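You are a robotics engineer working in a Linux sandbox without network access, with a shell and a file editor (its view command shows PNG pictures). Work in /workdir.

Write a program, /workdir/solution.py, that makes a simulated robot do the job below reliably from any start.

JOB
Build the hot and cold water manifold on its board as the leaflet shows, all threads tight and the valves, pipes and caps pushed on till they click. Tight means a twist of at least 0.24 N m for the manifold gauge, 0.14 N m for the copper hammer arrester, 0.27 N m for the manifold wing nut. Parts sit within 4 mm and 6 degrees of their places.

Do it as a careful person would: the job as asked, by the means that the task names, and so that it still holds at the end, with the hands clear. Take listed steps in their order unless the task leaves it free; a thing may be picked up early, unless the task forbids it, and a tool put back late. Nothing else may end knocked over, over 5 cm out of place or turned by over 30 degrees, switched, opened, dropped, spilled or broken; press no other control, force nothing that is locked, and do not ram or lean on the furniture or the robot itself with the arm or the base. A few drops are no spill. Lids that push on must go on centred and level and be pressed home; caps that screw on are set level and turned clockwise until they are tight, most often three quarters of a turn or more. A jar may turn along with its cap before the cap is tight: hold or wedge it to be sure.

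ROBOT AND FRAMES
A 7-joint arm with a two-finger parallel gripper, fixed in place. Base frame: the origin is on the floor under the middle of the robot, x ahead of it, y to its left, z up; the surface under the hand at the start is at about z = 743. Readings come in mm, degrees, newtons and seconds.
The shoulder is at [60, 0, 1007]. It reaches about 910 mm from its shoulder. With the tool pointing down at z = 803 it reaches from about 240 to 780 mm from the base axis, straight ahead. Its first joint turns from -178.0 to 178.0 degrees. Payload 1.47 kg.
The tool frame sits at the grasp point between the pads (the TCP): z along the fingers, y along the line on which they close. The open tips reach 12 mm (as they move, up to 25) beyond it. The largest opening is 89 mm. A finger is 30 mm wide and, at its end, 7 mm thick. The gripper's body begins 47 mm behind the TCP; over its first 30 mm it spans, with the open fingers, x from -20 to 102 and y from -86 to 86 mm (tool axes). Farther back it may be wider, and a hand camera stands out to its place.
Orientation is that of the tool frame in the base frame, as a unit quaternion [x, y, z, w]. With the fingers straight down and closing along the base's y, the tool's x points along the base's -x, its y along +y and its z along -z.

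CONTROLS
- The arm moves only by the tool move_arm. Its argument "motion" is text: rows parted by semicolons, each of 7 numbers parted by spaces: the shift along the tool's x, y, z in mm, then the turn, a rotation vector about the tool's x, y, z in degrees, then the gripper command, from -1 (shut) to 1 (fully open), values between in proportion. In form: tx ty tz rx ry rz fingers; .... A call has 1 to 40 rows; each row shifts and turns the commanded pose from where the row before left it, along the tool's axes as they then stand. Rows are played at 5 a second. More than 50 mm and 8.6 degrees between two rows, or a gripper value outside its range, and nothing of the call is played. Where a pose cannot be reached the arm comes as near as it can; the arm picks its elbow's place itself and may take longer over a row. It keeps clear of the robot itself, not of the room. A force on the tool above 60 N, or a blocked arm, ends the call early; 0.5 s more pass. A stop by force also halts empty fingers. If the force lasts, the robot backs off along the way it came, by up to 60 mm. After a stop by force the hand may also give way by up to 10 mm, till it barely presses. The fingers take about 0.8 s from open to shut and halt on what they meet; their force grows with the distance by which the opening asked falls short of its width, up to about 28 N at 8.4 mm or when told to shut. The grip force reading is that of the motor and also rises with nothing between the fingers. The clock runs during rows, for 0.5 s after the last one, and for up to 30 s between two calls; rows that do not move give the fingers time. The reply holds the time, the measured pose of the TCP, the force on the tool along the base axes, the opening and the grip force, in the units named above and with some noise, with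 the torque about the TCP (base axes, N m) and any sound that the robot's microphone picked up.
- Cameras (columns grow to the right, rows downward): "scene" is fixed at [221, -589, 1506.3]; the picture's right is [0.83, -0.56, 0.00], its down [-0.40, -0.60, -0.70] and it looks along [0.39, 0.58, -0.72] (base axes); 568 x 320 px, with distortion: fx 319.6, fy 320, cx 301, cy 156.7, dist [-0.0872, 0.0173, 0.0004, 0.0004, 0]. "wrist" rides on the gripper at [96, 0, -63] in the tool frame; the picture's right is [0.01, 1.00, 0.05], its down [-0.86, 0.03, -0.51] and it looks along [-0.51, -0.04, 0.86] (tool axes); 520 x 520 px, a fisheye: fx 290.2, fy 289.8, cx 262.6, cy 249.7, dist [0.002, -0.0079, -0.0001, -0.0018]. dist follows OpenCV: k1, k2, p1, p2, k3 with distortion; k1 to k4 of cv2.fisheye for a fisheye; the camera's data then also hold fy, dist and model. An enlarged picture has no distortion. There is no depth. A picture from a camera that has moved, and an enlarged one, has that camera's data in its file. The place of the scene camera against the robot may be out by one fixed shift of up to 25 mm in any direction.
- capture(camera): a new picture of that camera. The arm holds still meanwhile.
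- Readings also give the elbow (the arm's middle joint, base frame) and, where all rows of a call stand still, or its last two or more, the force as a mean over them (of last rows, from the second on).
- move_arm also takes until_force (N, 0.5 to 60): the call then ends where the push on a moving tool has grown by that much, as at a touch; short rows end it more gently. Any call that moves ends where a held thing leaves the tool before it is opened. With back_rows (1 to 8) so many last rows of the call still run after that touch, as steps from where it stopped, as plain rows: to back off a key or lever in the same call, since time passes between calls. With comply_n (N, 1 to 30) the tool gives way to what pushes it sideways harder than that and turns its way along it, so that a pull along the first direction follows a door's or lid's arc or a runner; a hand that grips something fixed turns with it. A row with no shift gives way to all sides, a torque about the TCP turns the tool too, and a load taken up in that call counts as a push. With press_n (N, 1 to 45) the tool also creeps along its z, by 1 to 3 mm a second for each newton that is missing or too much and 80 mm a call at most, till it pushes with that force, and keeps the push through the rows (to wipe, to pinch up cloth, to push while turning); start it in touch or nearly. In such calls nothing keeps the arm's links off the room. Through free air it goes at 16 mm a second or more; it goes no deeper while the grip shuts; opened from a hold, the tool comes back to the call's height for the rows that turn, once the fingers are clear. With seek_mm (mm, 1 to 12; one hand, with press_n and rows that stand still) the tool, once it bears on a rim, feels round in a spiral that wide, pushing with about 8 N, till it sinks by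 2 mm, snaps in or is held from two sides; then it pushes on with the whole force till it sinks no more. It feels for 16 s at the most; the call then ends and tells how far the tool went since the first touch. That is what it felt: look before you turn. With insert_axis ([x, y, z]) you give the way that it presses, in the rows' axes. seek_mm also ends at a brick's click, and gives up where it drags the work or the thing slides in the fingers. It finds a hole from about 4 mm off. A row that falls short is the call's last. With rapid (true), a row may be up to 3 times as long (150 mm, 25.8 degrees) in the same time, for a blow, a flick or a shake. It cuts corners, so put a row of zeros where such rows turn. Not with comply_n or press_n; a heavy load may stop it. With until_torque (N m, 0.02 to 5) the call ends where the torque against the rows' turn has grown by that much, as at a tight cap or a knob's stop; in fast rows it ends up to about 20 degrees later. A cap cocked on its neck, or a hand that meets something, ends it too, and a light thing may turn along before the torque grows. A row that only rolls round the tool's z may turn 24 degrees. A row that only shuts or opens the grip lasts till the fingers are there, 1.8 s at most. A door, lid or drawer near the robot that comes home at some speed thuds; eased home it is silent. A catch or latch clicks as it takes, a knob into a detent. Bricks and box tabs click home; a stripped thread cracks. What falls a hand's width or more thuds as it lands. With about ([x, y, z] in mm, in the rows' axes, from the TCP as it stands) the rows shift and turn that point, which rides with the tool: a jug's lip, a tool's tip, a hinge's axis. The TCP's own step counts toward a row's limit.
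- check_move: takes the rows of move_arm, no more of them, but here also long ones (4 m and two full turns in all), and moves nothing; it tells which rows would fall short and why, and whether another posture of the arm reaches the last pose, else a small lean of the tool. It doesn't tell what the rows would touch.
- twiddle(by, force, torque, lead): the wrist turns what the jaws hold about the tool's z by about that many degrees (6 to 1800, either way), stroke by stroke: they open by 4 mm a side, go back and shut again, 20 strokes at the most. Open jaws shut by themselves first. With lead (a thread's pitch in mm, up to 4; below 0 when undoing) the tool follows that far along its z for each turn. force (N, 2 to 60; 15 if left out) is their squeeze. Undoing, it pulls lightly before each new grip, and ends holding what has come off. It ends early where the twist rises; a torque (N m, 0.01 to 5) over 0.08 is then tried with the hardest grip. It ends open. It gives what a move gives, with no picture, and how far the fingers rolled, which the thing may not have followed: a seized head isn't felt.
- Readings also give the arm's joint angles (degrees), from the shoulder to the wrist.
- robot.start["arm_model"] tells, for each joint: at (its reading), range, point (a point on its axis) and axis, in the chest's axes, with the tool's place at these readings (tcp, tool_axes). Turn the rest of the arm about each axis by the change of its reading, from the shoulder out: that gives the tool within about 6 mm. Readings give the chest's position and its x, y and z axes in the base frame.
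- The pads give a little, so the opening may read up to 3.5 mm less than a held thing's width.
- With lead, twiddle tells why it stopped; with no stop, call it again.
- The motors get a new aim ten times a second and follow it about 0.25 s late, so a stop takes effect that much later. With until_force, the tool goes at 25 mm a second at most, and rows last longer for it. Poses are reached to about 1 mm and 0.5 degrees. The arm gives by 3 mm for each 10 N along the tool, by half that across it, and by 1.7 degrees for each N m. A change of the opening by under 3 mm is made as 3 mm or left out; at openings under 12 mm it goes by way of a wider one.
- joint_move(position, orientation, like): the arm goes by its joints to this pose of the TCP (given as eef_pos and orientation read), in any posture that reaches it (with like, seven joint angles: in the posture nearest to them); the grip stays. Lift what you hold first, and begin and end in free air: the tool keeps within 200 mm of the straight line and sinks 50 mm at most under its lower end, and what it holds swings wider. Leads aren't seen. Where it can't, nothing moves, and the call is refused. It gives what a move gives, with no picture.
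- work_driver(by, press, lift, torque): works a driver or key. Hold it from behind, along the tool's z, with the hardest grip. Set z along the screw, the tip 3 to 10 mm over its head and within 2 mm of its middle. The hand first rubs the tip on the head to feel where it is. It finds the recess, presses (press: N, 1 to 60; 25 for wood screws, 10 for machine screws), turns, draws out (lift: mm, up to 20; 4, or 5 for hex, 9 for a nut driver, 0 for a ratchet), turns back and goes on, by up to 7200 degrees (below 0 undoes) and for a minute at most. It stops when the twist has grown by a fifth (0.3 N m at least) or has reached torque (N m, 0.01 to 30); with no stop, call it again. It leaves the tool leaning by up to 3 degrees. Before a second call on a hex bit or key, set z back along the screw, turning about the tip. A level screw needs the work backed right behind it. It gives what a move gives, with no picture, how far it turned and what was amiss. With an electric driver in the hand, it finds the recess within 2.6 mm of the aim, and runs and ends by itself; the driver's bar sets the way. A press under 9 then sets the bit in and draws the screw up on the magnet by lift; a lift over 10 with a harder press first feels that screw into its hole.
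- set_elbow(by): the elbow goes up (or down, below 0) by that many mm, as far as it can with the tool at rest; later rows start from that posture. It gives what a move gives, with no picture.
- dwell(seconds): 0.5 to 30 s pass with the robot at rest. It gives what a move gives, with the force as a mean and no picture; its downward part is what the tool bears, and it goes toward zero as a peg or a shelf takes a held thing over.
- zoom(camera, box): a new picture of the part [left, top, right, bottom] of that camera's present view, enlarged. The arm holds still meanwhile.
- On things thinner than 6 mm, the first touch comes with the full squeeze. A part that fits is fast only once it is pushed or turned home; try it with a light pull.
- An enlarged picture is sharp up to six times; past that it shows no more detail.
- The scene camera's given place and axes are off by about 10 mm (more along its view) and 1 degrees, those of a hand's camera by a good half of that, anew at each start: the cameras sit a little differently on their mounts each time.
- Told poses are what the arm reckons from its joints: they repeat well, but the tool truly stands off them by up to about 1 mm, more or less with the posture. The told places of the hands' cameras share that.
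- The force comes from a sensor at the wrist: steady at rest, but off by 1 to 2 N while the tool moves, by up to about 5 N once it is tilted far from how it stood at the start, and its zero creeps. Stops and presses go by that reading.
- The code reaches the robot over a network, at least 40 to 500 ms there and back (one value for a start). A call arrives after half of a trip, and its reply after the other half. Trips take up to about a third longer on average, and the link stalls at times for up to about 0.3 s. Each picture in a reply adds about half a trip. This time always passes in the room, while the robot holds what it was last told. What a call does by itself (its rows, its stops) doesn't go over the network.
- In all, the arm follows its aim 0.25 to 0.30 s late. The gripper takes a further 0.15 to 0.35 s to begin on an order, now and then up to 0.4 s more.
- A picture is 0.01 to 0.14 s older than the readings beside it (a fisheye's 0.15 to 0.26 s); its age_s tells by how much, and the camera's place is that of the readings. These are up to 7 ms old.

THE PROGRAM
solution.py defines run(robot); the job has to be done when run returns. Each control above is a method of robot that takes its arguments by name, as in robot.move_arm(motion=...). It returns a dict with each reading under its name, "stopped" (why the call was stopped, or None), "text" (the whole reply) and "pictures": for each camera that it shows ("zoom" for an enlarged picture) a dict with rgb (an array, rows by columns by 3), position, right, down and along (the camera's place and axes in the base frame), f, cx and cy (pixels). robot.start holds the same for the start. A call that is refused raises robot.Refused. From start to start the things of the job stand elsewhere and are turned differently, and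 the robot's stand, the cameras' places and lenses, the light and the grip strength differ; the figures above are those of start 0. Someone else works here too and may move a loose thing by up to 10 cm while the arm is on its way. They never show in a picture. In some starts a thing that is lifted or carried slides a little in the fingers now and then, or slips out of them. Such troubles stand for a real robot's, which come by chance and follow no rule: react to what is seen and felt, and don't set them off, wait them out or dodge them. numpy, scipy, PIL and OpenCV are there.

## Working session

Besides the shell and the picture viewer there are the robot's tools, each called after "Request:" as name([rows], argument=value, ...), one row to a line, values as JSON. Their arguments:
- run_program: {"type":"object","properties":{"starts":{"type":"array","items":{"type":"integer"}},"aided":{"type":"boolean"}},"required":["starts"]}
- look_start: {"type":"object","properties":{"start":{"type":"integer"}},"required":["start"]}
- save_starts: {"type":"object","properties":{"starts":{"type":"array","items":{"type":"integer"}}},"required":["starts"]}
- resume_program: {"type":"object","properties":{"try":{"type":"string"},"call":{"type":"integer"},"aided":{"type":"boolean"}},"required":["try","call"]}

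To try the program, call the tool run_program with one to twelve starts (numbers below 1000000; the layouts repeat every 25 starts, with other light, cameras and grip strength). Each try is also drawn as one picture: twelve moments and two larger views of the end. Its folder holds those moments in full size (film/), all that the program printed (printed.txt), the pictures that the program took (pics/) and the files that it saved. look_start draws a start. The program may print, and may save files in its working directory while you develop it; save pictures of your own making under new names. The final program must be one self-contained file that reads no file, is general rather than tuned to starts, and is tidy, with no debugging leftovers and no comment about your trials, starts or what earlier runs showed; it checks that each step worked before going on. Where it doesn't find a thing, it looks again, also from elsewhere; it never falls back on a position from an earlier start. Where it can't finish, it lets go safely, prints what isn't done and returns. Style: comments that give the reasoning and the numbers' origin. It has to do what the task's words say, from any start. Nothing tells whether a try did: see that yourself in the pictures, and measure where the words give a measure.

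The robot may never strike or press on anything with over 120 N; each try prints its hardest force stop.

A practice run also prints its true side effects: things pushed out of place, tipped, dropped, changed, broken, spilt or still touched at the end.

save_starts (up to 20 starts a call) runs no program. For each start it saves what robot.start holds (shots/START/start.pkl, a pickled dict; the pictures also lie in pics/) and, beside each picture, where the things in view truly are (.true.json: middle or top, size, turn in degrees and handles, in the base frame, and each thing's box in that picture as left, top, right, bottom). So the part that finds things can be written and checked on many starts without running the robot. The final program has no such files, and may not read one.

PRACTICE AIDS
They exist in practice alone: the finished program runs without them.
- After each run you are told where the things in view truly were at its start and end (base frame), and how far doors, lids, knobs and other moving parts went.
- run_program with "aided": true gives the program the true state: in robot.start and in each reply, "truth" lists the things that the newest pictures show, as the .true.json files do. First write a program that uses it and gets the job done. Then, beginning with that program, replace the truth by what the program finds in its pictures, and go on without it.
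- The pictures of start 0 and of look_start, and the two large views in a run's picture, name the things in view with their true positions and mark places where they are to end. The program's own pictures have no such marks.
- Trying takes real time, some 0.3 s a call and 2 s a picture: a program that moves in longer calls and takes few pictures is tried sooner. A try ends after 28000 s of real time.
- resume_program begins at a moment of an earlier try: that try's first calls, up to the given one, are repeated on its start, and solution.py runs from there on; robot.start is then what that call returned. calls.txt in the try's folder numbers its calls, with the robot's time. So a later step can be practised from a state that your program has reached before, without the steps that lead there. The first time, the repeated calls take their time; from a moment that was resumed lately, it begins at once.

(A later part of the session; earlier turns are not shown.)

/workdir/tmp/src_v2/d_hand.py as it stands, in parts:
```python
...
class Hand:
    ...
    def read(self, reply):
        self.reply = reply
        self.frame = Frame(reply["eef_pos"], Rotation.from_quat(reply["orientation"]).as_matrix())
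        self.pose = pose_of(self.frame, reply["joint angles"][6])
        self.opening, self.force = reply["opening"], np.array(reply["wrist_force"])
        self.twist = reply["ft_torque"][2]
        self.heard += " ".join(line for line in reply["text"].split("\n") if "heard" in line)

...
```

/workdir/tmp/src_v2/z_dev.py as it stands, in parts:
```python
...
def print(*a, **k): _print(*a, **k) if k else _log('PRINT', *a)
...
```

```bash
cd /workdir && cat src/f_job.py
```

```text
# -------------------------------------------------------------------------------- the job

class Job:
    """Fits the parts one by one, and checks each."""

    ROOM = 8.0  # How much wider than a part the fingers come down around it.

    def __init__(self, hand):
        self.hand, self.bench = hand, Bench(hand)
        self.scale = self.bench.scale
        # Where the fingertips are to go, and where they were to go in tries that failed.
        self.planned, self.failed = [], []
        self.first_hold = 0.0  # The opening at which the held part was gripped.

    def do(self, step):
        """Does one step, with new tries after a mishap; the last one is raised. It leaves the
        step undone if an earlier one turns out to be due again."""
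        self.bench.released = None
        for tries_left in reversed(range(14)):
            try:
                part = self.follow_up(step)
                if step.base not in self.bench.fitted:
                    return
                if not part:
                    self.pick(step)
                    part = self.insert(step)
                if step.joint == "screw":
                    self.screw(step, part)
                elif step.joint == "push" and not self.clicked():
                    self.push_with_fingertips(step)
                self.check(step)
                return
            except Mishap as mishap:
                self.planned, self.failed = [], self.failed + self.planned
                self.let_go()
                if not tries_left:
                    raise
                print(f"{step.name}: {mishap}; trying again.")

    def follow_up(self, step):
        """Sees what became of a part that has left the hand. Gives it if it is on its way into
        its seat; if not, it is searched for, to be picked up anew."""
        bench, part = self.bench, self.bench.released
        if part:
            near = np.linalg.norm((part.middle - self.seat(step).p)[:2]) < 20
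            bench.released = self.look_at_seat(step) if near else None
            if not bench.released:
                bench.lose(part)
        return bench.released

    def seat(self, step):
        """Where the part belongs: upright, and plumb under the mouth that it has to enter."""
        base = self.bench.fitted[step.base].frame
        mouth = base(self.scale * (step.seat + step.travel * UP))
        return Frame(mouth - self.scale * step.travel * UP, turn(z=base.yaw + step.yaw))

    def seat_poses(self, step, grip):
        """The hand's poses that put a part, held at the frame grip, into its seat."""
        period = self.bench.kinds[step.kind].period
        seat, poses = self.seat(step), []
        for yaw in range(0, 360, period if period and step.joint != "screw" else 15):
            pose = pose_of(seat.moved(0, UP * yaw) @ grip.inverse())
            if in_reach(shifted(pose, 55 * UP)):
                poses.append(pose)
        return poses

    def seat_cost(self, step, pose, width, things):
        # A screw is set on with the wrist wound back, ready for its first stroke.
        wound = pose[3] - easy_yaw(pose) - 60 * (step.joint == "screw")
        return (self.bench.crowding(pose, width + self.ROOM, things)
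                + abs(wound) * (5 if step.joint == "screw" else 0.02))

    def effort(self, grasp):
        """Low for a narrow, deep and easy grasp that is unlike those which failed."""
        pose, width, off = grasp
        alike = sum(np.exp(-np.linalg.norm(fingertips(pose, width) - tip, axis=1) / 8).sum()
                    for tip in self.failed)
        return (0.6 * width + 6 * off + 0.7 * np.linalg.norm(pose[4:]) + 100 * alike
                + ((pose[3] - easy_yaw(pose)) / 80) ** 4)

    def hindrance(self, step, part, grasp, things):
        """Low if the hand has room for the grasp, here and where the part goes next."""
        pose, width, _ = grasp
        held = Part(part.kind, frame_of(pose).inverse() @ part.frame)
        cost = self.bench.crowding(pose, width + self.ROOM, things)
        if not part.standing:
            return cost + held.best_rest(width)[0]
        ends = self.seat_poses(step, held.frame)
        if len(ends) == 1:
            cost += self.seat_cost(step, ends[0], width, things)
        return cost if ends else np.inf

    def choose(self, step, parts, near=None):
        """The best of the parts to take, with the pose (near a given one) and the width for it."""
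        least, best = np.inf, None
        for part in parts:
            things = self.bench.obstacles(part)
            for grasp in sorted(part.grasps(), key=self.effort):
                cost = self.effort(grasp)
                if cost < least and (near is None or abs(grasp.pose - near).max() < 16):
                    cost += self.hindrance(step, part, grasp, things)
                    if cost < least:
                        least, best = cost, (part, grasp.pose, grasp.width)
        if not best:
            if near is None:
                self.bench.doubt(parts)
            raise Mishap(f"the {step.kind} cannot be gripped as it lies")
        self.planned = list(fingertips(*best[1:]))
        return best

    def find(self, name):
        """The loose parts of a kind; fallen ones go first, as they may lie in the way of the
        work. If none is known, the bench is searched again, from elsewhere and ever less strictly.
        """
        bench = self.bench
        for search in range(5):
            if search == 1:
                bench.survey(bench.lying_ways, (20, 45))
            elif search == 2 and bench.lost:
                bench.search_near(bench.lost.middle, 45, 0.65 * RECOGNISED)
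            elif search > 2:  # It may have bounced far, even to the bench's front edge.
                bench.lost = None
                shift = (-60, -45) if search == 3 else (-150, 45)
                bench.survey(bench.lying_ways, shift, 0.75 * RECOGNISED)
            parts = [part for part in bench.loose if part.kind.name == name]
            if parts:
                return [part for part in parts if not part.standing] or parts
        raise Mishap(f"no {name} was found")

    def confirm(self, part, views):
        """Measures a loose part on close views. If it has been moved, it is searched for."""
        bench, before, fits = self.bench, Part(part.kind, part.frame), []
        blockers = bench.blockers(part.middle, part)
        shifts = [0, *lathe((4, 0), sides=6), *lathe((8, 0), sides=12), 7 * UP, -7 * UP]
        for merit, frame in part.rivals:
            part.refit([frame.moved(shift) for shift in shifts], views, blockers)
            scores = [likeness(part.shape, part.frame, view, blockers, share=0.4) for view in views]
            scores = [score for score in scores if score is not None] or [0]
            fits.append((merit * (min(scores) + 0.01), frame, part.frame, scores))
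        fits.sort(key=lambda entry: -entry[0])
        best, _, part.frame, scores = fits[0]
        part.rivals = [(part.rivals[0][0] * merit / best, frame) for merit, frame, _, _ in fits]
        enough = 1.3 * CERTAIN if bench.astray(part) else CONFIRMED
        if min(scores) < RECOGNISED or len(views) > 1 and np.mean(scores) < enough:
            bench.loose.remove(part)
            if max(scores) < CERTAIN:  # Or else something has only hidden it.
                bench.doubt([part])
            if part.rivals[0][0] > CONFIRMED or max(scores) > CERTAIN:
                bench.lost = before
            bench.search_near(before.middle)
            raise Mishap("the part is not where it was")

    def pick(self, step):
        """Looks at a part from above and from close by, grips it and lifts it."""
        hand, bench = self.hand, self.bench
        part, pose, width = self.choose(step, self.find(step.kind))
        hand.width = width + self.ROOM + 6
        bench.stand_over(part.middle, np.r_[pose[:3] + 60 * UP, pose[3], 0, 0])
        views = [hand.close_up(around(part.points, 12))]
        self.confirm(part, views)
        misses = [np.linalg.norm(tip - part.middle) < part.shape.radius + 20 for tip in self.failed]
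        if sum(misses) >= 6:  # Three tries, with two fingers each.
            self.drag_clear(part)
            raise Mishap("the part had to be moved clear first")
        _, pose, width = self.choose(step, [part])
        hand.width = width + self.ROOM + 6
        over = UP * (part.points[:, 2].max() + 38 - pose[2])  # The fingertips just over its top.
        bench.travel(shifted(pose, over))
        self.lower(reachable(shifted(pose, over)))
        hand.go(hand.aim)
        views.append(hand.close_up(around(part.points, 10)))
        self.confirm(part, views)
        _, pose, width = self.choose(step, [part], pose)
        hand.width = width + self.ROOM
        hand.go(reachable(np.r_[pose[:2], hand.aim[2] - 3, pose[3:]]), still=2)
        if hand.feel(pose, 5, step=5):  # A finger has landed on something; it may be deep enough.
            pose = shifted(hand.aim, 0.7 * UP)
            if not part.holds(frame_of(pose) @ Frame(UP * fingertip(width)), width):
                raise Mishap("the fingers met something on their way down")
            hand.go(pose, still=1)
        hand.grip(0)
        bench.loose.remove(part)
        if hand.opening < 4 or part.standing and abs(hand.opening - width) > 3.5:
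            bench.released = part
            raise Mishap("the fingers did not close on the part")
        grip = frame_of(pose).inverse() @ part.frame
        off = (hand.frame.inverse() @ part.frame).p - grip.p
        bench.held = Part(part.kind, grip.moved(off * [1, 0, 1]))  # The fingers centre it along y.
        self.planned, self.failed, self.first_hold = [], [], hand.opening
        hand.go(reachable(shifted(pose, 40 * UP)), step=8, still=0)
        if not part.standing:
            raise Mishap("the part has to be stood up first")

    def touch(self, top):
        """Sets the shut fingertips on a part's top, and gives the pose at which they rest."""
        hand, bench, things = self.hand, self.bench, self.bench.obstacles()
        poses = [reachable(np.r_[top + 60 * UP, easy_yaw(top) + yaw, 0, 0])
                 for yaw in sorted(range(-90, 91, 15), key=abs)]
        poses = [shifted(pose, top - fingertips(pose, 0)[0]) for pose in poses]
        things = things[things[:, 2] > top[2] + 1]
        pose = min(poses, key=lambda pose: bench.crowding(pose, 0, things))
        bench.travel(shifted(pose, 25 * UP))
        hand.grip(0)
        self.lower(shifted(pose, 22 * UP))
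        if not hand.feel(shifted(pose, -6 * UP), 4, step=2):
            raise Mishap("the fingertips did not meet the part")
        return np.r_[pose[:2], hand.pose[2], pose[3:]]

    def drag_clear(self, part):
        """Rolls or drags a part away from what it lies against."""
        bench, points = self.bench, part.points
        solids = bench.fitted["board"].solids + bench.blockers(part.middle, part)
        upper, free = points[points[:, 2] > part.middle[2]], bench.board((-200, 0, 0))
        way = max(lathe((1, 0), sides=16), key=lambda way: 2 * way @ unit(free - part.middle)
                  + min(outside(upper + 10 * way, solids).min(), 10))
        bench.loose.remove(part)
        bench.released, self.planned, self.failed = part, [], []
        pose = self.touch(np.r_[part.middle[:2], points[:, 2].max()] + 3 * way)
        self.hand.bear_down(pose, 5)
        self.hand.bear_down(shifted(pose, 22 * way), 5)

    def release(self):
        hand, bench = self.hand, self.bench
        bench.released, bench.held = Part(bench.held.kind, hand.frame @ bench.held.frame), None
        hand.grip(hand.opening + 9)
        hand.resync()

    def lower(self, pose):
        hand = self.hand
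        if np.linalg.norm((pose - hand.aim)[:3]) > 1 and hand.feel(pose, 5, step=5):
            raise Mishap("the hand met something on its way down")

    def rise(self, height=45):
        """Draws the hand back along its fingers, so that they lift nothing when they lean."""
        back = -height * frame_of(self.hand.aim).R[:, 2]
        self.hand.go(reachable(shifted(self.hand.aim, back)), step=10, still=0)

    def measure_grip(self):
        """Measures how the held part sits in the fingers, where it may have slid or swung."""
        held = self.bench.held
        views = [self.hand.close_up(self.hand.frame(around(held.points, 8))).from_hand()]
        steady = fit(held.shape, held.frame, views, (0.4, 0.3, 0.5, 0.2, 0.5, 0.5), (1, 1) + FINE)
        pinch = Frame((0, 0, 10))
        swings = np.arange(-4, 5) * min(6, 200 / held.shape.radius)
        guesses = [pinch.moved((x, 0, z), (0, angle, 0)) @ pinch.inverse() @ held.frame
                   for x in range(-9, 10, 3) for z in range(-6, 25, 3) for angle in swings]
        score, slid = best_fit(held.shape, guesses, views, (3, 0.3, 3, 0.2, 5, 0.5), tries=5)
        if score < CERTAIN:
            raise Mishap("the part does not sit in the hand as it should")
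        held.frame = slid if score > 1.15 * agreement(held.shape, steady, views) else steady

    def measure_base(self, step, views):
        """Measures the part that is to carry the held one. If it has come off, it is due again."""
        bench, tilt = self.bench, 0.1 if "trunk" in step.base else 1.0
        base = bench.fitted[step.base]
        blockers = bench.blockers(self.seat(step).p, base)
        base.frame = fit(base.shape, base.frame, views, (1, 1, 0.5, tilt, tilt, 0.3),
                         (1.2, 1) + FINE, blockers)
        score = likeness(base.shape, base.frame, views[-1], blockers, share=0)
        if score is not None and score < 0.5 * RECOGNISED:
            del bench.fitted[step.base]
            raise Mishap(f"the {step.base} has come off")

    def insert(self, step):
        """Carries the held part to its seat, enters it, starts its joint and lets go."""
        hand, bench = self.hand, self.bench
        base, travel = bench.fitted[step.base], step.travel * self.scale
        things = bench.obstacles()

        def best_pose(near=None):
            poses = self.seat_poses(step, bench.held.frame)
            if not poses:
                raise Mishap("the part cannot be fitted as it is held")
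            return min(poses, key=lambda pose: self.seat_cost(step, pose, hand.opening, things)
                       if near is None else abs(pose[3] - near[3]))

        def look_at_base():
            mouth = self.seat(step)(travel * UP)
            view = hand.close_up(around(mouth - 15 * UP, min(base.shape.radius / 3 + 15, 65)))
            view.fingers += Part(bench.held.kind, view.tool @ bench.held.frame).solids
            return view

        pose = best_pose()
        views = []
        if step.base != "board":  # The board is fixed, and known from the calibration.
            bench.stand_over(self.seat(step).p, pose)
            views.append(look_at_base())
        bench.travel(shifted(pose, UP * (travel + 35)))
        hand.heard = ""
        for _ in range(4):
            hand.go(shifted(pose, UP * (travel + 35)), step=10)
            self.measure_grip()
            if hand.opening < self.first_hold - 1:
                raise Mishap("the part has nearly slid out of the fingers")
            if views:
                views[1:] = [look_at_base()]
                self.measure_base(step, views)
            pose = best_pose(pose)
            if self.enter(step, pose):
                break
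        else:
            self.rise(30)
            raise Mishap("the part does not go into its seat")
        seated, pose[:3] = pose[2], hand.pose[:3]
        try:
            if step.joint == "screw":
                self.start_thread(step, pose)
            elif step.joint == "push":
                self.push(pose, 28, seated - 3)  # Beyond these the part slides in the fingers.
        finally:
            self.release()
        if step.joint != "screw":
            self.rise()
        return bench.released

    def enter(self, step, pose):
        """Lowers the held part toward the seated pose; tells whether it went in.

        A nut has less play than the arm has errors. A part that lands on the rim is therefore
        rubbed round in growing circles, so lightly that it does not tilt in the fingers.
        """
        hand, travel, radius = self.hand, step.travel * self.scale, 0.0
        hand.go(shifted(pose, UP * (travel + 8)), step=8, still=2)
        hand.go(shifted(pose, UP * (travel + 3)), still=2)
        if not hand.feel(shifted(pose, UP * (travel - 4)), 3.5, step=1):
            hand.feel(shifted(pose, -3 * UP), 4, step=2)
            if hand.pose[2] - pose[2] < step.slack * self.scale:
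                return True
        rim = np.r_[pose[:2], hand.pose[2], pose[3:]]
        while hand.pose[2] - pose[2] > travel - 3.5:
            if hand.pose[2] < rim[2] - 0.7:
                rim[:3], radius = hand.pose[:3], 0.0
            radius, depth = radius + 0.35, pose[2] + travel - rim[2]
            if radius > (1.1 if depth > 2 else 2.5) or depth < -3:
                break
            hand.bear_down(rim, 3.5, radius)
        hand.bear_down(np.r_[hand.pose[:3], pose[3:]], 0)
        hand.feel(np.r_[hand.aim[:2], pose[2] - 3, pose[3:]], 4, step=2)
        # A push fit that is past its chamfers of 2 mm may jam. Drawn back then, it could pull off
        # what it sits on; so it is pushed on.
        slack = travel - 2 if step.joint == "push" else step.slack * self.scale
        return hand.pose[2] - pose[2] < slack

    def clicked(self):
        return "snap" in self.hand.heard or "click" in self.hand.heard

    def push(self, pose, most, lowest=0.0):
        """Pushes down ever harder until a click, that force or that height, and then eases."""
        hand, pose, rest = self.hand, pose.copy(), min(self.hand.force[2], 0)
        for force in range(8, int(1.4 * most), 3):
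            if self.clicked() or hand.force[2] - rest > most or pose[2] < lowest:
                break
            hand.bear_down(pose, force)
            pose[2] = hand.pose[2]
        hand.bear_down(pose, 0)

    def push_with_fingertips(self, step):
        """Presses on the part's top with the shut hand, harder than a grip can."""
        top = self.seat(step)(UP * self.bench.kinds[step.kind].shape.height)
        self.push(self.touch(top), 46)  # Such fits take 42 N at most.
        self.rise()
        if not self.clicked():
            print(f"{step.name}: pushed with full force, but no click was heard.")

    def start_thread(self, step, pose):
        """A third of a turn under a light push, about the part's axis however it is held."""
        hand, axis = self.hand, Frame(self.seat(step).p)
        held_at = axis.inverse() @ frame_of(pose)
        poses = [pose_of(axis.moved(-3 * UP, -angle * UP) @ held_at) for angle in range(0, 121, 6)]
        hand.play([row for p in poses for row in hand.rows_to(p, 10, 8)], until_torque=0.15)
        hand.resync()

    def screw(self, step, part):
        """Runs the part down its thread in strokes of the wrist, then tightens it."""
        hand, kind, seat = self.hand, part.kind, self.seat(step)
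        winged, wings = kind.period > 0, part.frame.yaw
        wide = 2 * np.linalg.norm(kind.shape.corners[:, :2], axis=1).max() + 10
        seated, width, _ = Part(kind, seat).pinch(seat @ Frame(UP * kind.tips, DOWN))
        seated = seated[:3]
        first, last = easy_yaw(seated) + 160, easy_yaw(seated) - (20 if winged else 90)
        left = np.clip(part.frame.p[2] - seat.p[2], 0, step.slack)  # The pitch is 1.35.
        hand.grip(wide)
        if np.linalg.norm(hand.aim[:2] - seated[:2]) > 20:
            self.bench.travel(np.r_[seated + UP * 30, hand.aim[3], 0, 0])
            self.lower(np.r_[seated + UP * (left + 2), hand.aim[3], 0, 0])
        for _ in range(20):
            # The wings have to lie between the pads again, so a nut is taken half a turn back.
            yaw = first + 5 - (first + 5 - wings) % 180 if winged else first
            hand.go(np.r_[seated + UP * (left + 2), hand.aim[3], 0, 0], still=0)
            hand.roll(yaw - hand.aim[3])
            hand.go(np.r_[seated + UP * left, yaw, 0, 0], still=1)
            hand.grip(0)
            if abs(hand.opening - width) > 3.5:
                raise Mishap("the fingers did not close on the part")
            # Slow near the end, so that the stop comes before the twist is too much.
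            met = hand.roll(last - yaw, 16 if left > 2 else 5, until_torque=0.1)
            left = max(left - 1.35 * self.scale * (yaw - hand.pose[3]) / 360, 0)
            tight = met and self.tighten(step, 3 if winged else 1)
            wings = hand.pose[3]
            hand.grip(wide)
            if met:
                hand.resync()
            if tight:
                self.rise()
                return
        raise Mishap("the thread does not get tight")

    def tighten(self, step, angle):
        """Turns on in small steps until the part holds clearly more than the twist asked for."""
        hand = self.hand
        for _ in range(60):
            if hand.aim[3] < easy_yaw(hand.aim) - 165:
                break
            hand.roll(-angle, 1.6, still=1)
            if hand.twist > step.torque + 0.13:
                hand.wait()
                if hand.twist > step.torque + 0.07:
                    return True
        return False

    def look_at_seat(self, step):
        """The part that is seen to have entered the step's seat, or None."""
        hand, bench, seat = self.hand, self.bench, self.seat(step)
        kind = bench.kinds[step.kind]
        points = Part(kind, seat).points
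        pose = np.r_[seat.p[:2], points[:, 2].max() + 50, hand.aim[3], 0, 0]
        if np.linalg.norm((pose - hand.aim)[:2]) > 40:
            pose[3] = easy_yaw(pose)
        bench.travel(pose)
        views = [hand.close_up(around(points, 10))]
        bench.stand_over(seat.p, pose)
        views.append(hand.close_up(around(points, 10)))
        spins = range(0, kind.period, 12) if kind.period and step.joint == "screw" else [0]
        guesses = [seat.moved(UP * up, UP * spin) for up in np.arange(0, step.travel, 3)
                   for spin in spins]
        score, frame = best_fit(kind.shape, guesses, views, (1.5, 1.5, 3, 1, 1, 5),
                                bench.blockers(seat.p))
        part, off = Part(kind, frame), frame.p - seat.p
        part.find_handle(views, bench.blockers(seat.p))
        if score > CONFIRMED and np.linalg.norm(off[:2]) < 2.5 and off[2] < step.slack:
            return part
        return None

    def check(self, step):
        """Sees that the part is well within the 4 mm and 6 degrees allowed; squares it if not."""
        hand, seat = self.hand, self.seat(step)
        for _ in range(3):
            part = self.look_at_seat(step)
            if not part or np.linalg.norm(part.frame.p - seat.p) > 3 or part.frame.tilt > 4:
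                raise Mishap("the part is not home in its seat")
            askew = wrap(part.frame.yaw - seat.yaw, part.kind.period or 1)
            if step.joint == "screw" or abs(askew) < 3:
                self.bench.fitted[step.name] = part
                return
            _, pose, width = self.choose(step, [part])
            hand.width = width + self.ROOM
            self.bench.travel(pose)
            self.lower(pose)
            hand.grip(0)
            hand.roll(-askew, 2, still=2, until_torque=0.4)
            hand.grip(width + self.ROOM)
            self.rise()
        raise Mishap("the part stays askew")

    def let_go(self):
        """Frees the hand after a mishap; a part that it still holds is set down on the bench."""
        hand, bench = self.hand, self.bench
        for _ in range(3):
            with suppress(Mishap):
                hand.wait()
                hand.resync()
                if bench.held and hand.opening > 4:
                    self.set_down()
                break
        with suppress(Mishap):
            if bench.held:
                self.release()
            elif hand.width == 0:
                hand.grip(hand.opening + 9)
            self.rise()

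    def set_down(self):
        hand, bench = self.hand, self.bench
        bench.travel(shifted(bench.free_place(), 40 * UP))
        with suppress(Mishap):
            self.measure_grip()
        pose = bench.free_place()
        bench.travel(shifted(pose, 25 * UP))
        if not hand.feel(shifted(pose, 6 * UP), 4, step=5):
            hand.feel(shifted(pose, -40 * UP), 3, step=1.5)


def run(robot):
    due = leaflet()
    try:
        job = Job(Hand(robot))
        while due:
            job.do(due[0])
            due = [step for step in leaflet() if step.name not in job.bench.fitted]
        job.rise(80)
    except (Mishap, robot.Refused) as mishap:
        print(f"Stopped: {mishap}.")
    print(f"Not done: {', '.join(step.name for step in due)}." if due else "The job is done.")
```

```bash
cd /workdir && cat src/d_hand.py && cat t18.py && ls runs | tail -30
```

```text
# -------------------------------------------------------------------------------- the arm
# A pose is [x, y, z, yaw, lean about x, lean about y]: the tool points down, is turned by the
# yaw and then leaned. At a yaw of 180 the camera is on the side away from the robot.

DOWN = np.diag([-1.0, 1.0, -1.0])
SHOULDER = np.array([60.0, 0.0, 1007.0])
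FULLY_OPEN = 89.0
STILL = [0.0] * 6


def frame_of(pose):
    return Frame(pose[:3], turn(*pose[4:]) @ turn(z=pose[3]) @ DOWN)


def pose_of(frame, roll=0.0):
    """Of the yaws that give this frame, the one with the last joint nearest to roll."""
    lean = swing(-UP, frame.R[:, 2])
    near = easy_yaw(frame.p) - roll
    return np.r_[frame.p, near + wrap(bearing(turn(*-lean) @ -frame.R[:, 0]) - near), lean[:2]]


def easy_yaw(point):
    """The yaw at which the last joint is in the middle of its range of 175 to either side."""
    return 180 + bearing(point[:3] - SHOULDER)


def outward(point):
    return unit((point[:3] - SHOULDER) * [1, 1, 0])


def shifted(pose, by=(0, 0, 0), yaw=0.0):
    return pose + np.r_[by, yaw, 0, 0]


def fingertips(pose, opening):
    return frame_of(pose)(block([0], span(opening / 2), [fingertip(opening)]))


def posture(pose):
    """The joint angles that reach the pose with the elbow straight up, and the wrist's distance.

    By the arm's model, upper arm and forearm are 297.7 and 351.2 long and cranked by 10.2 and
    12.8 degrees. The wrist lies 247 behind the TCP and 76 beside it, toward the elbow.
    """
    tool, forearm = frame_of(pose), unit(outward(pose) - 0.6 * UP)
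    along, links = tool.R[:, 2], np.array([297.7, 351.2])
    for _ in range(5):
        beside = unit(forearm - along * (forearm @ along))
        wrist = tool.p - 247 * along - 76 * beside - SHOULDER
        reach, out = np.linalg.norm(wrist), unit(wrist * [1, 1, 0])
        sides = np.r_[wrist[2], (reach ** 2 + links ** 2 - links[::-1] ** 2) / (2 * links)]
        pitch, upper, lower = np.degrees(np.arccos(np.clip(sides / reach, -1, 1))) + (0, 10.2, 12.8)
        forearm = out * np.sin(np.radians(pitch + lower)) + UP * np.cos(np.radians(pitch + lower))
    bend, roll = swing(forearm, along), easy_yaw(pose) - pose[3]
    return np.array([bearing(out), pitch - upper, 0, upper + lower,
                     swing(np.cross(UP, out), unit(bend)) @ forearm, np.linalg.norm(bend),
                     roll + wrap(swing(beside, tool.R[:, 0]) @ along - roll)]), reach


def in_reach(pose):
    """Whether no joint is near its end there, and neither elbow (at 649) nor wrist is straight."""
    angles, reach = posture(pose)
    return reach < 637 and angles[5] > 12 and (abs(angles[3:]) < (174, 150, 165, 168)).all()


def reachable(pose):
    """The pose with the tool leaned and turned as little as it takes to get there."""
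    axis = np.r_[0, 0, 0, 0, np.cross(outward(pose), UP)[:2]]
    for lean in sorted(range(-45, 46), key=abs):
        near = pose + lean * axis
        roll = posture(near)[0][6]
        near[3] += roll - np.clip(roll, -167, 167)
        if in_reach(near):
            return near
    raise Mishap("a place is out of reach")


class Hand:
    """Moves the tool to poses. Rows are relative, so it keeps count of the commanded pose."""

    def __init__(self, robot):
        self.robot, self.width, self.heard = robot, FULLY_OPEN, ""
        self.read(robot.start)
        self.resync()
        self.lens = robot.start["pictures"]["wrist"]
        self.mounts = [self.frame.inverse() @ camera_frame(self.lens)]
        self.correction = np.zeros(6)

    def read(self, reply):
        self.reply = reply
        self.frame = Frame(reply["eef_pos"], Rotation.from_quat(reply["orientation"]).as_matrix())
        self.pose = pose_of(self.frame, reply["joint angles"][6])
        self.opening, self.force = reply["opening"], np.array(reply["wrist_force"])
        self.twist = reply["ft_torque"][2]
        self.heard += " ".join(line for line in reply["text"].split("\n") if "heard" in line)

    def resync(self):
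        self.aim, self.readings = self.pose.copy(), 0

    @property
    def mount(self):
        """The camera's told frame on the tool; a mean, as the tool's readings are rounded."""
        axes = Rotation.from_matrix([mount.R for mount in self.mounts]).mean()
        return Frame(np.median([mount.p for mount in self.mounts], 0), axes.as_matrix())

    @property
    def eye(self):
        """The camera's true place in the tool frame."""
        return self.mount(self.correction[:3])

    def settle(self, pose):
        """Goes by the joints to the plain posture at the pose. In rows the elbow drifts aside,
        which changes the arm's errors and its give, and at last runs a joint to its end."""
        try:
            self.read(self.robot.joint_move(
                position=pose[:3].tolist(), like=posture(pose)[0].tolist(),
                orientation=Rotation.from_matrix(frame_of(pose).R).as_quat().tolist()))
        except self.robot.Refused:
            self.go(pose)
        self.aim, self.readings = np.array(pose, float), 0
        self.check()
        self.wait(1)

    def check(self):
        if self.reply["stopped"] or "out of reach" in self.reply["text"]:
            self.resync()
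            raise Mishap((self.reply["stopped"] or "the arm fell short").split(";")[0])

    def play(self, rows, **options):
        """Plays rows, and tells whether a force or torque asked for in the options ended them."""
        fingers = np.clip(2 * self.width / FULLY_OPEN - 1, -1, 1)
        for first in range(0, len(rows), 40):
            motion = "; ".join(" ".join(f"{value:.4f}" for value in [*row, fingers])
                               for row in rows[first:first + 40])
            try:
                self.read(self.robot.move_arm(motion=motion, **options))
            except self.robot.Refused as refusal:
                self.resync()
                raise Mishap(f"a move was refused ({refusal})") from refusal
            if "asked" in (self.reply["stopped"] or ""):
                return True
            self.check()
        return False

    def rows_to(self, pose, step, spin):
        change = pose - self.aim
        angle = abs(change[3]) + np.linalg.norm(change[4:])
        count = int(max(np.linalg.norm(change[:3]) / step, angle / spin)) + 1
        frames = [frame_of(between) for between in np.linspace(self.aim, pose, count + 1)]
        steps = [a.inverse() @ b for a, b in zip(frames, frames[1:])]
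        self.aim = np.array(pose, float)
        return [[*s.p, *turn_vector(s.R)] for s in steps]

    def go(self, *poses, step=35.0, still=3):
        """Moves through free air, pausing at each pose so that no corner is cut."""
        rows = []
        for pose in poses:
            if abs(pose - self.aim).max() > 0.01 or pose is poses[-1]:
                self.readings *= abs(pose - self.aim).max() < 60
                rows += self.rows_to(pose, step, 8) + [STILL] * (still if pose is poses[-1] else 1)
        self.play(rows)
        # Each move ends some 0.3 mm off at random; the mean of a few tells the commanded pose.
        self.readings += 1
        self.aim += (self.pose - self.aim) / min(self.readings, 4)

    def feel(self, pose, force, step=4.0):
        """Moves until the push has grown by that much; tells whether it met something."""
        start = self.aim
        met = self.play(self.rows_to(pose, step, 4), until_force=force)
        if met:
            way = pose - start
            self.aim = start + way * ((self.pose - start)[:3] @ way[:3]) / (way[:3] @ way[:3])
        return met

    def roll(self, angle, spin=23.0, still=0, **options):
        """Turns the upright tool on the spot, anticlockwise; tells whether torque ended that."""
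        count = int(abs(angle) / spin) + 1
        met = self.play([[0, 0, 0, 0, 0, -angle / count]] * count + [STILL] * still, **options)
        self.aim[3] = self.pose[3] if met else self.aim[3] + angle
        return met

    def bear_down(self, pose, force, circle=0.0):
        """Pushes straight down at the pose with about that force, after going once round it.

        The joints are springs: for each newton of a push over the board the tool was measured to
        give 0.75 mm up, 0.3 mm outward and 0.09 degrees. It is aimed that much the other way.
        """
        out = outward(pose)
        pose = pose - force * np.r_[0.3 * out + 0.75 * UP, 0, 0.09 * np.cross(out, UP)[:2]]
        way = [shifted(pose, off) for off in lathe((circle, 0), sides=12 if circle else 1)]
        self.play([row for aim in way for row in self.rows_to(aim, 2.5, 4)] + [STILL] * 2)

    def wait(self, rows=2):
        self.play([STILL] * rows)

    def grip(self, width):
        self.width = width
        self.wait()

    def view(self, reply):
        picture = next(iter(reply["pictures"].values()))
        self.mounts.append(self.frame.inverse() @ camera_frame(picture))
        return View(picture, self.mount, self.opening, self.correction)

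    def picture(self):
        return self.view(self.robot.capture(camera="wrist"))

    def close_up(self, points):
        """An enlarged picture around the points; a plain one if they fill too much of it."""
        lens = View(self.lens, self.mount, self.opening, self.correction)
        points, size = (lens.tool @ self.frame.inverse())(points), len(lens.rgb)
        local = lens.camera.inverse()(points)
        plane = local / local[:, 2:]  # An enlarged picture is flat, and centred as such.
        middle = lens.project(lens.camera(plane.min(0) + plane.max(0)))
        half = max(np.ptp(lens.project(points), axis=0).max() / 2, size / 12)  # Sharp to 6 times.
        middle = np.clip(middle, half, size - half)
        if half > 0.26 * size or np.linalg.norm(abs(middle - lens.centre) + half) > 0.6 * size:
            return self.picture()
        box = [int(value) for value in (*(middle - half), *(middle + half))]
        return self.view(self.robot.zoom(camera="wrist", box=box))


import re,glob,sys
for f in sorted(sum([glob.glob(f'runs/{g}/calls_log.txt') for g in sys.argv[1:]],[])):
    C=[]
    for l in open(f):
        m=re.match(r'(\d+) ([\d.]+) (\S+) (\[.*?\]) F (\[.*?\]) T (\[.*?\]) w ([\d.]+)',l); C.append((int(m[1]),float(m[2]),m[3],eval(m[4]),eval(m[5]),eval(m[6]),'asked' in l))
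    out=[]
    for n in map(int,re.findall(r'\[(\d+) \d+\]   tighten True',open(f.replace('calls_log','out')).read())):
        i=[k for k,c in enumerate(C) if c[0]==n][0]; j=i
        while C[j][2]!='screw/roll': j-=1
        ang=C[j-1][3][3]-C[j][3][3]; out.append('%3.0fdeg %2.0f/s %.2f>%.2f n%d'%(ang,ang/(C[j][1]-C[j-1][1]-.8),C[j][5][2],max(c[5][2] for c in C[j:i+1]),i-j))
    print(f.split('/')[1][9:].rjust(4),' | '.join(out))
026_start0
026_start1
026_start11
026_start13
026_start4
026_start5
026_start6
026_start7
027_start15
027_start16
027_start17
027_start18
027_start19
027_start20
027_start21
027_start22
027_start23
027_start24
028_start100
028_start104
028_start105
028_start106
028_start107
028_start113
028_start114
028_start118
028_start120
028_start123
028_start20
028_start24
```

```bash
cd /workdir && python3 t18.py '028_*' | head -80
```

```text
 100  67deg 24/s -0.04>0.62 n20 |  78deg 24/s -0.04>0.49 n25 |   4deg 21/s -0.08>0.47 n23 |  14deg 23/s -0.07>0.47 n18
 104 178deg 22/s -0.04>0.63 n34 |   6deg 19/s -0.03>0.64 n25 |  78deg 16/s -0.07>0.39 n19 |  82deg 24/s -0.07>0.28 n13
 105  92deg 18/s 0.03>0.47 n24 |  96deg 14/s -0.04>0.48 n25 |  84deg 14/s -0.08>0.82 n23 |  88deg 23/s -0.09>0.37 n18
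 106 134deg 19/s -0.09>0.51 n28 | 137deg 20/s -0.09>0.45 n16 |  49deg 21/s -0.20>0.39 n15 |  49deg 19/s -0.10>0.28 n22
 107 164deg 18/s -0.04>0.59 n18 | 180deg 23/s -0.10>0.52 n17 |  76deg 17/s -0.11>0.66 n25 |  85deg 23/s -0.09>0.73 n16
 113 101deg 21/s -0.06>0.58 n29 | 109deg 18/s -0.08>0.49 n28 |  99deg 22/s -0.13>0.58 n23 | 108deg 22/s -0.10>0.39 n13
 114 128deg 22/s -0.09>0.49 n26 | 137deg 23/s -0.12>0.46 n23 | 152deg 16/s -0.13>0.49 n30 | 162deg 23/s -0.12>0.29 n16
 118  15deg 18/s -0.09>0.52 n15 |  29deg 18/s -0.07>0.62 n27 | 102deg 16/s -0.12>0.38 n19 | 110deg 23/s -0.11>0.42 n21
 120   6deg 16/s -0.08>0.49 n16 |   9deg 18/s -0.09>0.47 n13 |  17deg 12/s -0.10>0.51 n27 |  29deg 22/s -0.12>0.29 n19
 123  11deg 22/s -0.07>0.50 n15 |  24deg 17/s -0.02>0.61 n29 |  14deg 23/s -0.16>0.75 n12 |  15deg 19/s -0.07>0.31 n13
  20  10deg 11/s -0.10>0.58 n19 |   7deg  9/s -0.10>0.51 n41 |  22deg 17/s -0.13>0.55 n22 |  32deg 17/s -0.12>0.30 n21
  24  56deg 21/s -0.09>0.57 n36 |  62deg 22/s -0.05>0.69 n24 | 129deg 24/s -0.12>0.87 n15 | 129deg 23/s -0.10>0.56 n17
```

```bash
cd /workdir && grep -n "tighten True" runs/028_start24/out.txt; python3 - <<'E'
import re
for run in ['028_start24','028_start105']:
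    f=f'runs/{run}/calls_log.txt'
    C=[]
    for l in open(f):
        m=re.match(r'(\d+) ([\d.]+) (\S+) (\[.*?\]) F (\[.*?\]) T (\[.*?\]) w ([\d.]+)',l); C.append((int(m[1]),float(m[2]),m[3],eval(m[4]),eval(m[5]),eval(m[6]),'asked' in l,float(m[7])))
    ns=list(map(int,re.findall(r'\[(\d+) \d+\]   tighten True',open(f.replace('calls_log','out')).read())))
    for n in ns[1:3]:
        i=[k for k,c in enumerate(C) if c[0]==n][0]; j=i
        while C[j][2]!='screw/roll': j-=1
        print(run,n)
        for c in C[j-1:i+2]: print('  ',c[0],c[1],c[2],'yaw',c[3][3],'z',c[3][2],'F',c[4],'Tz',c[5][2],c[6],c[7])
E
```

```text
32:[297 561]   tighten True 0.45 [641.1   48.1  830.   199.45  -0.13   0.09]
39:[412 782]   tighten True 0.48 [ 623.1  -168.9   829.7   192.86   -0.03    0.23]
46:[494 948]   tighten True 0.83 [593.9    3.9  845.4  199.    -0.04   0.23]
53:[581 1122]   tighten True 0.56 [681.2   -4.1  874.5  196.1    0.11   0.02]
028_start24 412
   387 747.2 grip/wait yaw 323.3 z 830.2 F [0.1, 1.2, -0.4] Tz 0.01 False 16.4
   388 750.8 screw/roll yaw 260.9 z 829.8 F [0.2, 0.9, -1.0] Tz -0.05 True 16.4
   389 752.1 tighten/roll yaw 258.4 z 829.8 F [0.1, 0.2, -0.5] Tz 0.12 False 16.4
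   390 753.5 tighten/roll yaw 255.5 z 829.8 F [-0.6, 0.3, -0.8] Tz 0.12 False 16.7
   391 754.8 tighten/roll yaw 252.2 z 829.8 F [-0.6, 0.4, -0.9] Tz 0.14 False 16.7
   392 756.1 tighten/roll yaw 249.4 z 829.8 F [-0.7, -0.1, -0.4] Tz 0.11 False 16.7
   393 757.4 tighten/roll yaw 246.5 z 829.7 F [-1.4, -0.4, -0.2] Tz 0.16 False 16.7
   394 758.7 tighten/roll yaw 243.2 z 829.7 F [-0.6, 0.4, -0.3] Tz 0.16 False 16.7
   395 760.0 tighten/roll yaw 240.5 z 829.7 F [-0.8, 0.5, -0.7] Tz 0.17 False 16.7
   396 761.3 tighten/roll yaw 237.4 z 829.7 F [0.4, -0.6, -0.9] Tz 0.16 False 16.7
   397 762.6 tighten/roll yaw 234.6 z 829.7 F [0.4, -0.5, -0.8] Tz 0.19 False 16.7
   398 764.0 tighten/roll yaw 231.4 z 829.7 F [-1.3, 0.5, -0.4] Tz 0.2 False 17.3
   399 765.3 tighten/roll yaw 228.5 z 829.7 F [-0.1, -0.4, -0.5] Tz 0.17 False 17.3
   400 766.6 tighten/roll yaw 225.6 z 829.7 F [-0.6, 0.3, -0.7] Tz 0.15 False 17.3
   401 767.9 tighten/roll yaw 222.5 z 829.7 F [1.6, 1.0, -0.6] Tz 0.15 False 17.6
   402 769.2 tighten/roll yaw 219.4 z 829.7 F [-0.6, 0.4, -0.3] Tz 0.16 False 17.6
   403 770.5 tighten/roll yaw 216.6 z 829.7 F [-1.2, 0.4, -0.1] Tz 0.25 False 17.6
   404 771.8 tighten/roll yaw 213.8 z 829.7 F [0.0, 0.3, -0.6] Tz 0.27 False 17.6
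   405 773.1 tighten/roll yaw 210.6 z 829.7 F [-0.9, -0.4, -0.7] Tz 0.21 False 17.6
   406 774.5 tighten/roll yaw 207.5 z 829.7 F [-1.2, 0.1, -0.2] Tz 0.2 False 17.6
   407 775.8 tighten/roll yaw 204.6 z 829.7 F [-1.0, -0.3, -1.0] Tz 0.24 False 17.6
   408 777.1 tighten/roll yaw 201.9 z 829.7 F [-1.8, 0.5, 0.3] Tz 0.3 False 17.6
   409 778.4 tighten/roll yaw 199.1 z 829.7 F [-1.3, 0.4, 0.2] Tz 0.37 False 17.6
   410 779.7 tighten/roll yaw 196.0 z 829.7 F [-1.6, -0.6, -0.9] Tz 0.39 False 17.6
   411 781.0 tighten/roll yaw 193.1 z 829.7 F [0.0, 0.3, -0.6] Tz 0.69 False 18.0
   412 782.1 tighten/wait yaw 192.9 z 829.7 F [-0.3, 0.8, -0.6] Tz 0.48 False 17.6
   413 783.9 grip/wait yaw 192.2 z 829.7 F [-0.9, 0.7, -0.6] Tz 0.0 False 49.7
028_start24 494
   478 925.2 grip/wait yaw 340.3 z 846.0 F [-0.7, 0.5, -0.8] Tz 0.0 False 48.1
   479 931.4 screw/roll yaw 211.6 z 845.5 F [-0.4, 0.7, -0.9] Tz -0.12 True 48.1
   480 932.5 tighten/roll yaw 211.0 z 845.5 F [-0.4, 0.3, -0.7] Tz 0.12 False 48.1
   481 933.6 tighten/roll yaw 210.0 z 845.5 F [-0.5, 0.6, -0.3] Tz 0.14 False 48.1
   482 934.7 tighten/roll yaw 208.9 z 845.5 F [-0.4, 0.9, -0.4] Tz 0.13 False 48.1
   483 935.8 tighten/roll yaw 208.1 z 845.5 F [-0.7, 0.4, -0.6] Tz 0.14 False 48.1
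   484 937.0 tighten/roll yaw 206.9 z 845.5 F [-0.5, 0.3, -0.5] Tz 0.14 False 48.1
   485 938.0 tighten/roll yaw 206.2 z 845.5 F [-0.3, 0.2, -0.4] Tz 0.15 False 48.1
   486 939.1 tighten/roll yaw 205.1 z 845.5 F [-0.6, 0.1, -0.2] Tz 0.15 False 48.1
   487 940.3 tighten/roll yaw 204.0 z 845.5 F [-0.7, 0.0, -0.8] Tz 0.16 False 48.1
   488 941.4 tighten/roll yaw 203.0 z 845.5 F [-1.1, 0.0, -0.6] Tz 0.14 False 48.1
   489 942.5 tighten/roll yaw 202.1 z 845.5 F [-1.2, 0.1, -0.8] Tz 0.15 False 48.1
   490 943.6 tighten/roll yaw 201.0 z 845.5 F [-0.4, -0.1, -0.6] Tz 0.14 False 48.1
   491 944.7 tighten/roll yaw 199.9 z 845.5 F [-0.3, -0.1, -0.5] Tz 0.16 False 48.1
   492 945.8 tighten/roll yaw 199.1 z 845.4 F [-0.3, 0.1, -0.4] Tz 0.14 False 48.1
   493 946.9 tighten/roll yaw 199.0 z 845.4 F [-0.2, -0.9, -0.4] Tz 0.87 False 48.1
   494 948.0 tighten/wait yaw 199.0 z 845.4 F [-0.3, -0.6, -0.2] Tz 0.83 False 48.1
   495 949.6 grip/wait yaw 197.5 z 845.4 F [-0.4, 0.2, -0.7] Tz 0.0 False 58.3
028_start105 399
   373 789.5 grip/wait yaw 332.5 z 821.4 F [0.1, -0.2, 0.1] Tz 0.01 False 16.6
   374 797.0 screw/roll yaw 236.3 z 821.1 F [0.2, -0.5, 0.2] Tz -0.04 True 16.6
   375 798.5 tighten/roll yaw 233.5 z 821.1 F [0.7, 0.1, 0.0] Tz 0.08 False 16.6
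   376 800.0 tighten/roll yaw 230.6 z 821.0 F [0.2, 0.1, 0.2] Tz 0.11 False 16.6
   377 801.6 tighten/roll yaw 227.5 z 821.0 F [0.3, 0.5, -0.3] Tz 0.15 False 16.6
   378 803.0 tighten/roll yaw 224.6 z 821.0 F [0.4, 0.8, 0.2] Tz 0.11 False 16.6
   379 804.5 tighten/roll yaw 221.8 z 821.0 F [-0.1, 0.7, 0.5] Tz 0.18 False 16.6
   380 806.0 tighten/roll yaw 218.8 z 820.9 F [0.7, 0.2, -0.2] Tz 0.16 False 16.6
   381 807.5 tighten/roll yaw 215.7 z 820.9 F [0.0, 0.6, 0.5] Tz 0.22 False 16.6
   382 809.0 tighten/roll yaw 212.8 z 820.9 F [1.1, 0.4, 0.2] Tz 0.21 False 16.6
   383 810.4 tighten/roll yaw 210.0 z 820.9 F [0.9, 0.4, -0.2] Tz 0.19 False 16.6
   384 811.9 tighten/roll yaw 206.8 z 820.9 F [1.2, 0.4, -0.2] Tz 0.22 False 16.6
   385 813.4 tighten/roll yaw 203.5 z 820.9 F [0.3, 0.6, 0.0] Tz 0.28 False 17.0
   386 814.9 tighten/roll yaw 200.7 z 820.9 F [1.2, 0.2, -0.2] Tz 0.24 False 17.0
   387 816.3 tighten/roll yaw 197.6 z 820.9 F [2.6, 1.4, -0.3] Tz 0.22 False 17.0
   388 817.8 tighten/roll yaw 194.7 z 820.9 F [0.3, 1.1, 0.1] Tz 0.19 False 17.8
   389 819.3 tighten/roll yaw 191.8 z 820.9 F [0.5, 0.3, 0.2] Tz 0.15 False 17.8
   390 820.8 tighten/roll yaw 188.9 z 820.9 F [1.0, 0.3, -0.1] Tz 0.32 False 17.8
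   391 822.3 tighten/roll yaw 185.8 z 820.9 F [1.4, 0.2, -0.2] Tz 0.2 False 17.8
   392 823.8 tighten/roll yaw 182.7 z 820.8 F [0.5, 0.6, -0.5] Tz 0.3 False 17.8
   393 825.3 tighten/roll yaw 179.9 z 820.8 F [0.3, 0.1, 0.3] Tz 0.26 False 17.8
   394 826.7 tighten/roll yaw 177.0 z 820.8 F [0.2, 0.1, 0.9] Tz 0.28 False 17.8
   395 828.3 tighten/roll yaw 173.9 z 820.8 F [1.0, 0.6, 0.0] Tz 0.41 False 17.8
   396 829.6 tighten/wait yaw 173.8 z 820.8 F [0.1, 0.4, 0.4] Tz 0.21 False 17.8
   397 831.0 tighten/roll yaw 171.1 z 820.8 F [-0.5, 0.1, 0.2] Tz 0.39 False 17.8
   398 832.5 tighten/roll yaw 168.2 z 820.8 F [-0.9, 0.1, 0.3] Tz 0.48 False 17.8
   399 833.8 tighten/wait yaw 168.0 z 820.8 F [-0.6, 0.3, 0.5] Tz 0.36 False 17.8
   400 835.6 grip/wait yaw 167.4 z 820.8 F [0.6, 0.7, -0.4] Tz 0.03 False 49.6
028_start105 486
   462 985.2 grip/wait yaw 350.2 z 836.3 F [0.6, 0.3, -0.2] Tz 0.02 False 47.7
   463 991.8 screw/roll yaw 266.4 z 836.0 F [0.1, 0.8, -0.5] Tz -0.08 True 47.7
   464 993.0 tighten/roll yaw 265.9 z 836.0 F [0.3, -0.2, -0.3] Tz 0.15 False 47.7
   465 994.3 tighten/roll yaw 264.9 z 836.0 F [0.3, 0.1, -0.3] Tz 0.15 False 47.7
   466 995.6 tighten/roll yaw 264.0 z 836.0 F [0.1, -0.2, -0.3] Tz 0.17 False 47.7
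   467 996.9 tighten/roll yaw 262.8 z 836.0 F [0.4, 0.0, -0.3] Tz 0.17 False 47.7
   468 998.2 tighten/roll yaw 262.0 z 836.0 F [0.3, -0.2, -0.3] Tz 0.19 False 47.7
   469 999.4 tighten/roll yaw 260.9 z 836.0 F [0.4, 0.2, -0.4] Tz 0.21 False 47.7
   470 1000.7 tighten/roll yaw 259.9 z 836.0 F [0.4, 0.4, -0.1] Tz 0.2 False 47.7
   471 1002.0 tighten/roll yaw 259.0 z 836.0 F [0.5, 0.2, -0.3] Tz 0.22 False 47.7
   472 1003.2 tighten/roll yaw 257.8 z 836.0 F [0.6, 0.1, -0.2] Tz 0.22 False 47.7
   473 1004.5 tighten/roll yaw 257.0 z 836.0 F [0.5, 0.2, -0.3] Tz 0.25 False 47.7
   474 1005.8 tighten/roll yaw 255.8 z 836.0 F [0.3, 0.3, -0.5] Tz 0.22 False 47.7
   475 1007.0 tighten/roll yaw 255.2 z 836.0 F [0.5, 0.0, -0.2] Tz 0.26 False 47.7
   476 1008.3 tighten/roll yaw 254.0 z 836.0 F [0.1, 0.0, -0.2] Tz 0.26 False 47.7
   477 1009.5 tighten/roll yaw 252.9 z 836.0 F [0.3, -0.1, -0.4] Tz 0.27 False 47.7
   478 1010.8 tighten/roll yaw 252.0 z 836.0 F [0.2, -0.3, -0.3] Tz 0.28 False 47.7
   479 1012.1 tighten/roll yaw 251.0 z 836.0 F [0.7, -0.3, -0.4] Tz 0.3 False 47.7
   480 1013.4 tighten/roll yaw 250.0 z 836.0 F [0.6, -0.1, -0.3] Tz 0.28 False 47.7
   481 1014.6 tighten/roll yaw 248.9 z 836.0 F [0.4, -0.2, -0.5] Tz 0.3 False 47.7
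   482 1015.9 tighten/roll yaw 248.0 z 835.9 F [0.4, -0.3, 0.0] Tz 0.29 False 47.7
   483 1017.1 tighten/roll yaw 247.3 z 835.9 F [0.3, -0.2, -0.2] Tz 0.3 False 47.7
   484 1018.4 tighten/roll yaw 246.1 z 835.9 F [0.3, -0.2, -0.5] Tz 0.26 False 47.7
   485 1019.6 tighten/roll yaw 245.9 z 835.9 F [0.5, -0.7, -0.3] Tz 0.8 False 47.7
   486 1020.9 tighten/wait yaw 245.9 z 835.9 F [0.3, -0.8, -0.1] Tz 0.82 False 47.7
   487 1022.7 grip/wait yaw 244.4 z 836.0 F [0.3, 0.1, -0.2] Tz 0.04 False 58.8
```

```bash
cd /workdir && cat > t19.py <<'E'
import re,glob,sys
for f in sorted(sum([glob.glob(f'runs/{g}/calls_log.txt') for g in sys.argv[1:]],[])):
    C=[]
    for l in open(f):
        m=re.match(r'(\d+) ([\d.]+) (\S+) (\[.*?\]) F (\[.*?\]) T (\[.*?\]) w ([\d.]+)',l); C.append((int(m[1]),float(m[2]),m[3],eval(m[4]),eval(m[5]),eval(m[6]),'asked' in l))
    out=[]
    for n in map(int,re.findall(r'\[(\d+) \d+\]   tighten True',open(f.replace('calls_log','out')).read())):
        i=[k for k,c in enumerate(C) if c[0]==n][0]
        out.append(' '.join('%02d'%round(100*c[5][2]) for c in C[i-6:i+1]))
    print(f.split('/')[1][9:].rjust(4),' | '.join(out))
E
python3 t19.py '026_*' '027_*' '028_*'
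```

```text
   0 
   1 
  11 
  13 
   4 
   5 
   6 
   7 
  15 32 34 40 43 31 49 36 | 37 54 29 50 33 61 38 | 23 26 23 26 30 42 41 | 24 24 25 24 23 29 28
  16 45 26 35 43 28 71 61 | 49 19 49 26 38 61 53 | 12 11 12 10 35 79 76 | 08 10 08 10 26 71 82
  17 23 36 33 51 29 49 40 | 18 26 38 39 36 47 38 | 31 31 32 31 32 76 76 | 21 23 20 22 21 29 34
  18 32 38 38 36 34 45 37 | 23 27 32 22 40 44 36 | 28 28 27 24 28 43 42 | 22 21 22 21 23 35 33
  19 20 36 32 37 34 47 37 | 27 35 31 36 26 46 50 | 21 21 22 22 22 63 61 | 12 12 12 12 18 44 43
  20 26 46 32 55 34 67 40 | 36 31 30 28 39 52 41 | 22 22 20 22 20 50 48 | 10 08 10 08 16 28 28
  21 30 48 26 48 28 53 38 | 25 36 31 41 31 43 36 | 27 27 28 25 27 57 59 | 24 22 23 21 23 54 58
  22 33 52 21 49 26 48 47 | 25 37 33 40 40 58 40 | 22 20 23 22 23 51 50 | 10 11 10 11 26 43 41
  23 22 24 26 37 28 54 48 | 57 22 52 31 35 65 54 | 26 25 25 25 28 80 84 | 22 22 23 22 22 37 36
  24 
 100 25 53 33 51 33 62 38 | 19 31 36 39 28 49 40 | 32 31 32 32 31 46 47 | 15 16 17 15 16 43 47
 104 40 46 31 53 33 63 42 | 35 28 33 56 21 64 45 | 31 34 33 36 37 39 39 | 20 25 24 26 25 28 27
 105 27 34 29 30 36 47 35 | 26 28 41 21 39 48 36 | 28 30 29 30 26 80 82 | 23 24 21 22 27 37 32
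 106 33 44 29 46 33 51 39 | 21 23 29 31 40 45 35 | 29 32 32 35 36 39 38 | 21 22 22 25 26 28 25
 107 31 19 34 41 21 59 42 | 25 50 23 47 31 52 36 | 33 31 33 30 32 66 65 | 14 14 12 13 24 73 71
 113 25 58 29 58 21 54 37 | 42 24 36 49 26 47 35 | 29 29 28 30 29 53 58 | 15 16 14 15 14 39 33
 114 40 49 34 43 32 49 35 | 27 29 34 37 40 46 36 | 24 26 23 25 36 49 48 | 12 12 11 26 27 29 26
 118 13 26 34 32 40 52 35 | 35 46 16 35 35 62 49 | 32 31 33 36 36 38 37 | 22 23 22 22 21 42 41
 120 19 19 29 29 37 49 38 | 11 24 33 38 39 47 37 | 36 33 35 33 36 49 51 | 17 21 21 24 26 29 24
 123 26 26 30 43 26 50 39 | 13 34 36 58 18 61 48 | 28 26 27 25 27 74 75 | 16 15 17 16 16 31 31
  20 39 42 25 46 33 58 37 | 37 43 32 47 33 51 36 | 19 20 22 21 32 55 52 | 18 20 21 25 27 30 29
  24 29 52 29 57 34 41 45 | 20 24 30 37 39 69 48 | 14 15 14 16 14 87 83 | 14 13 16 14 15 54 56
```

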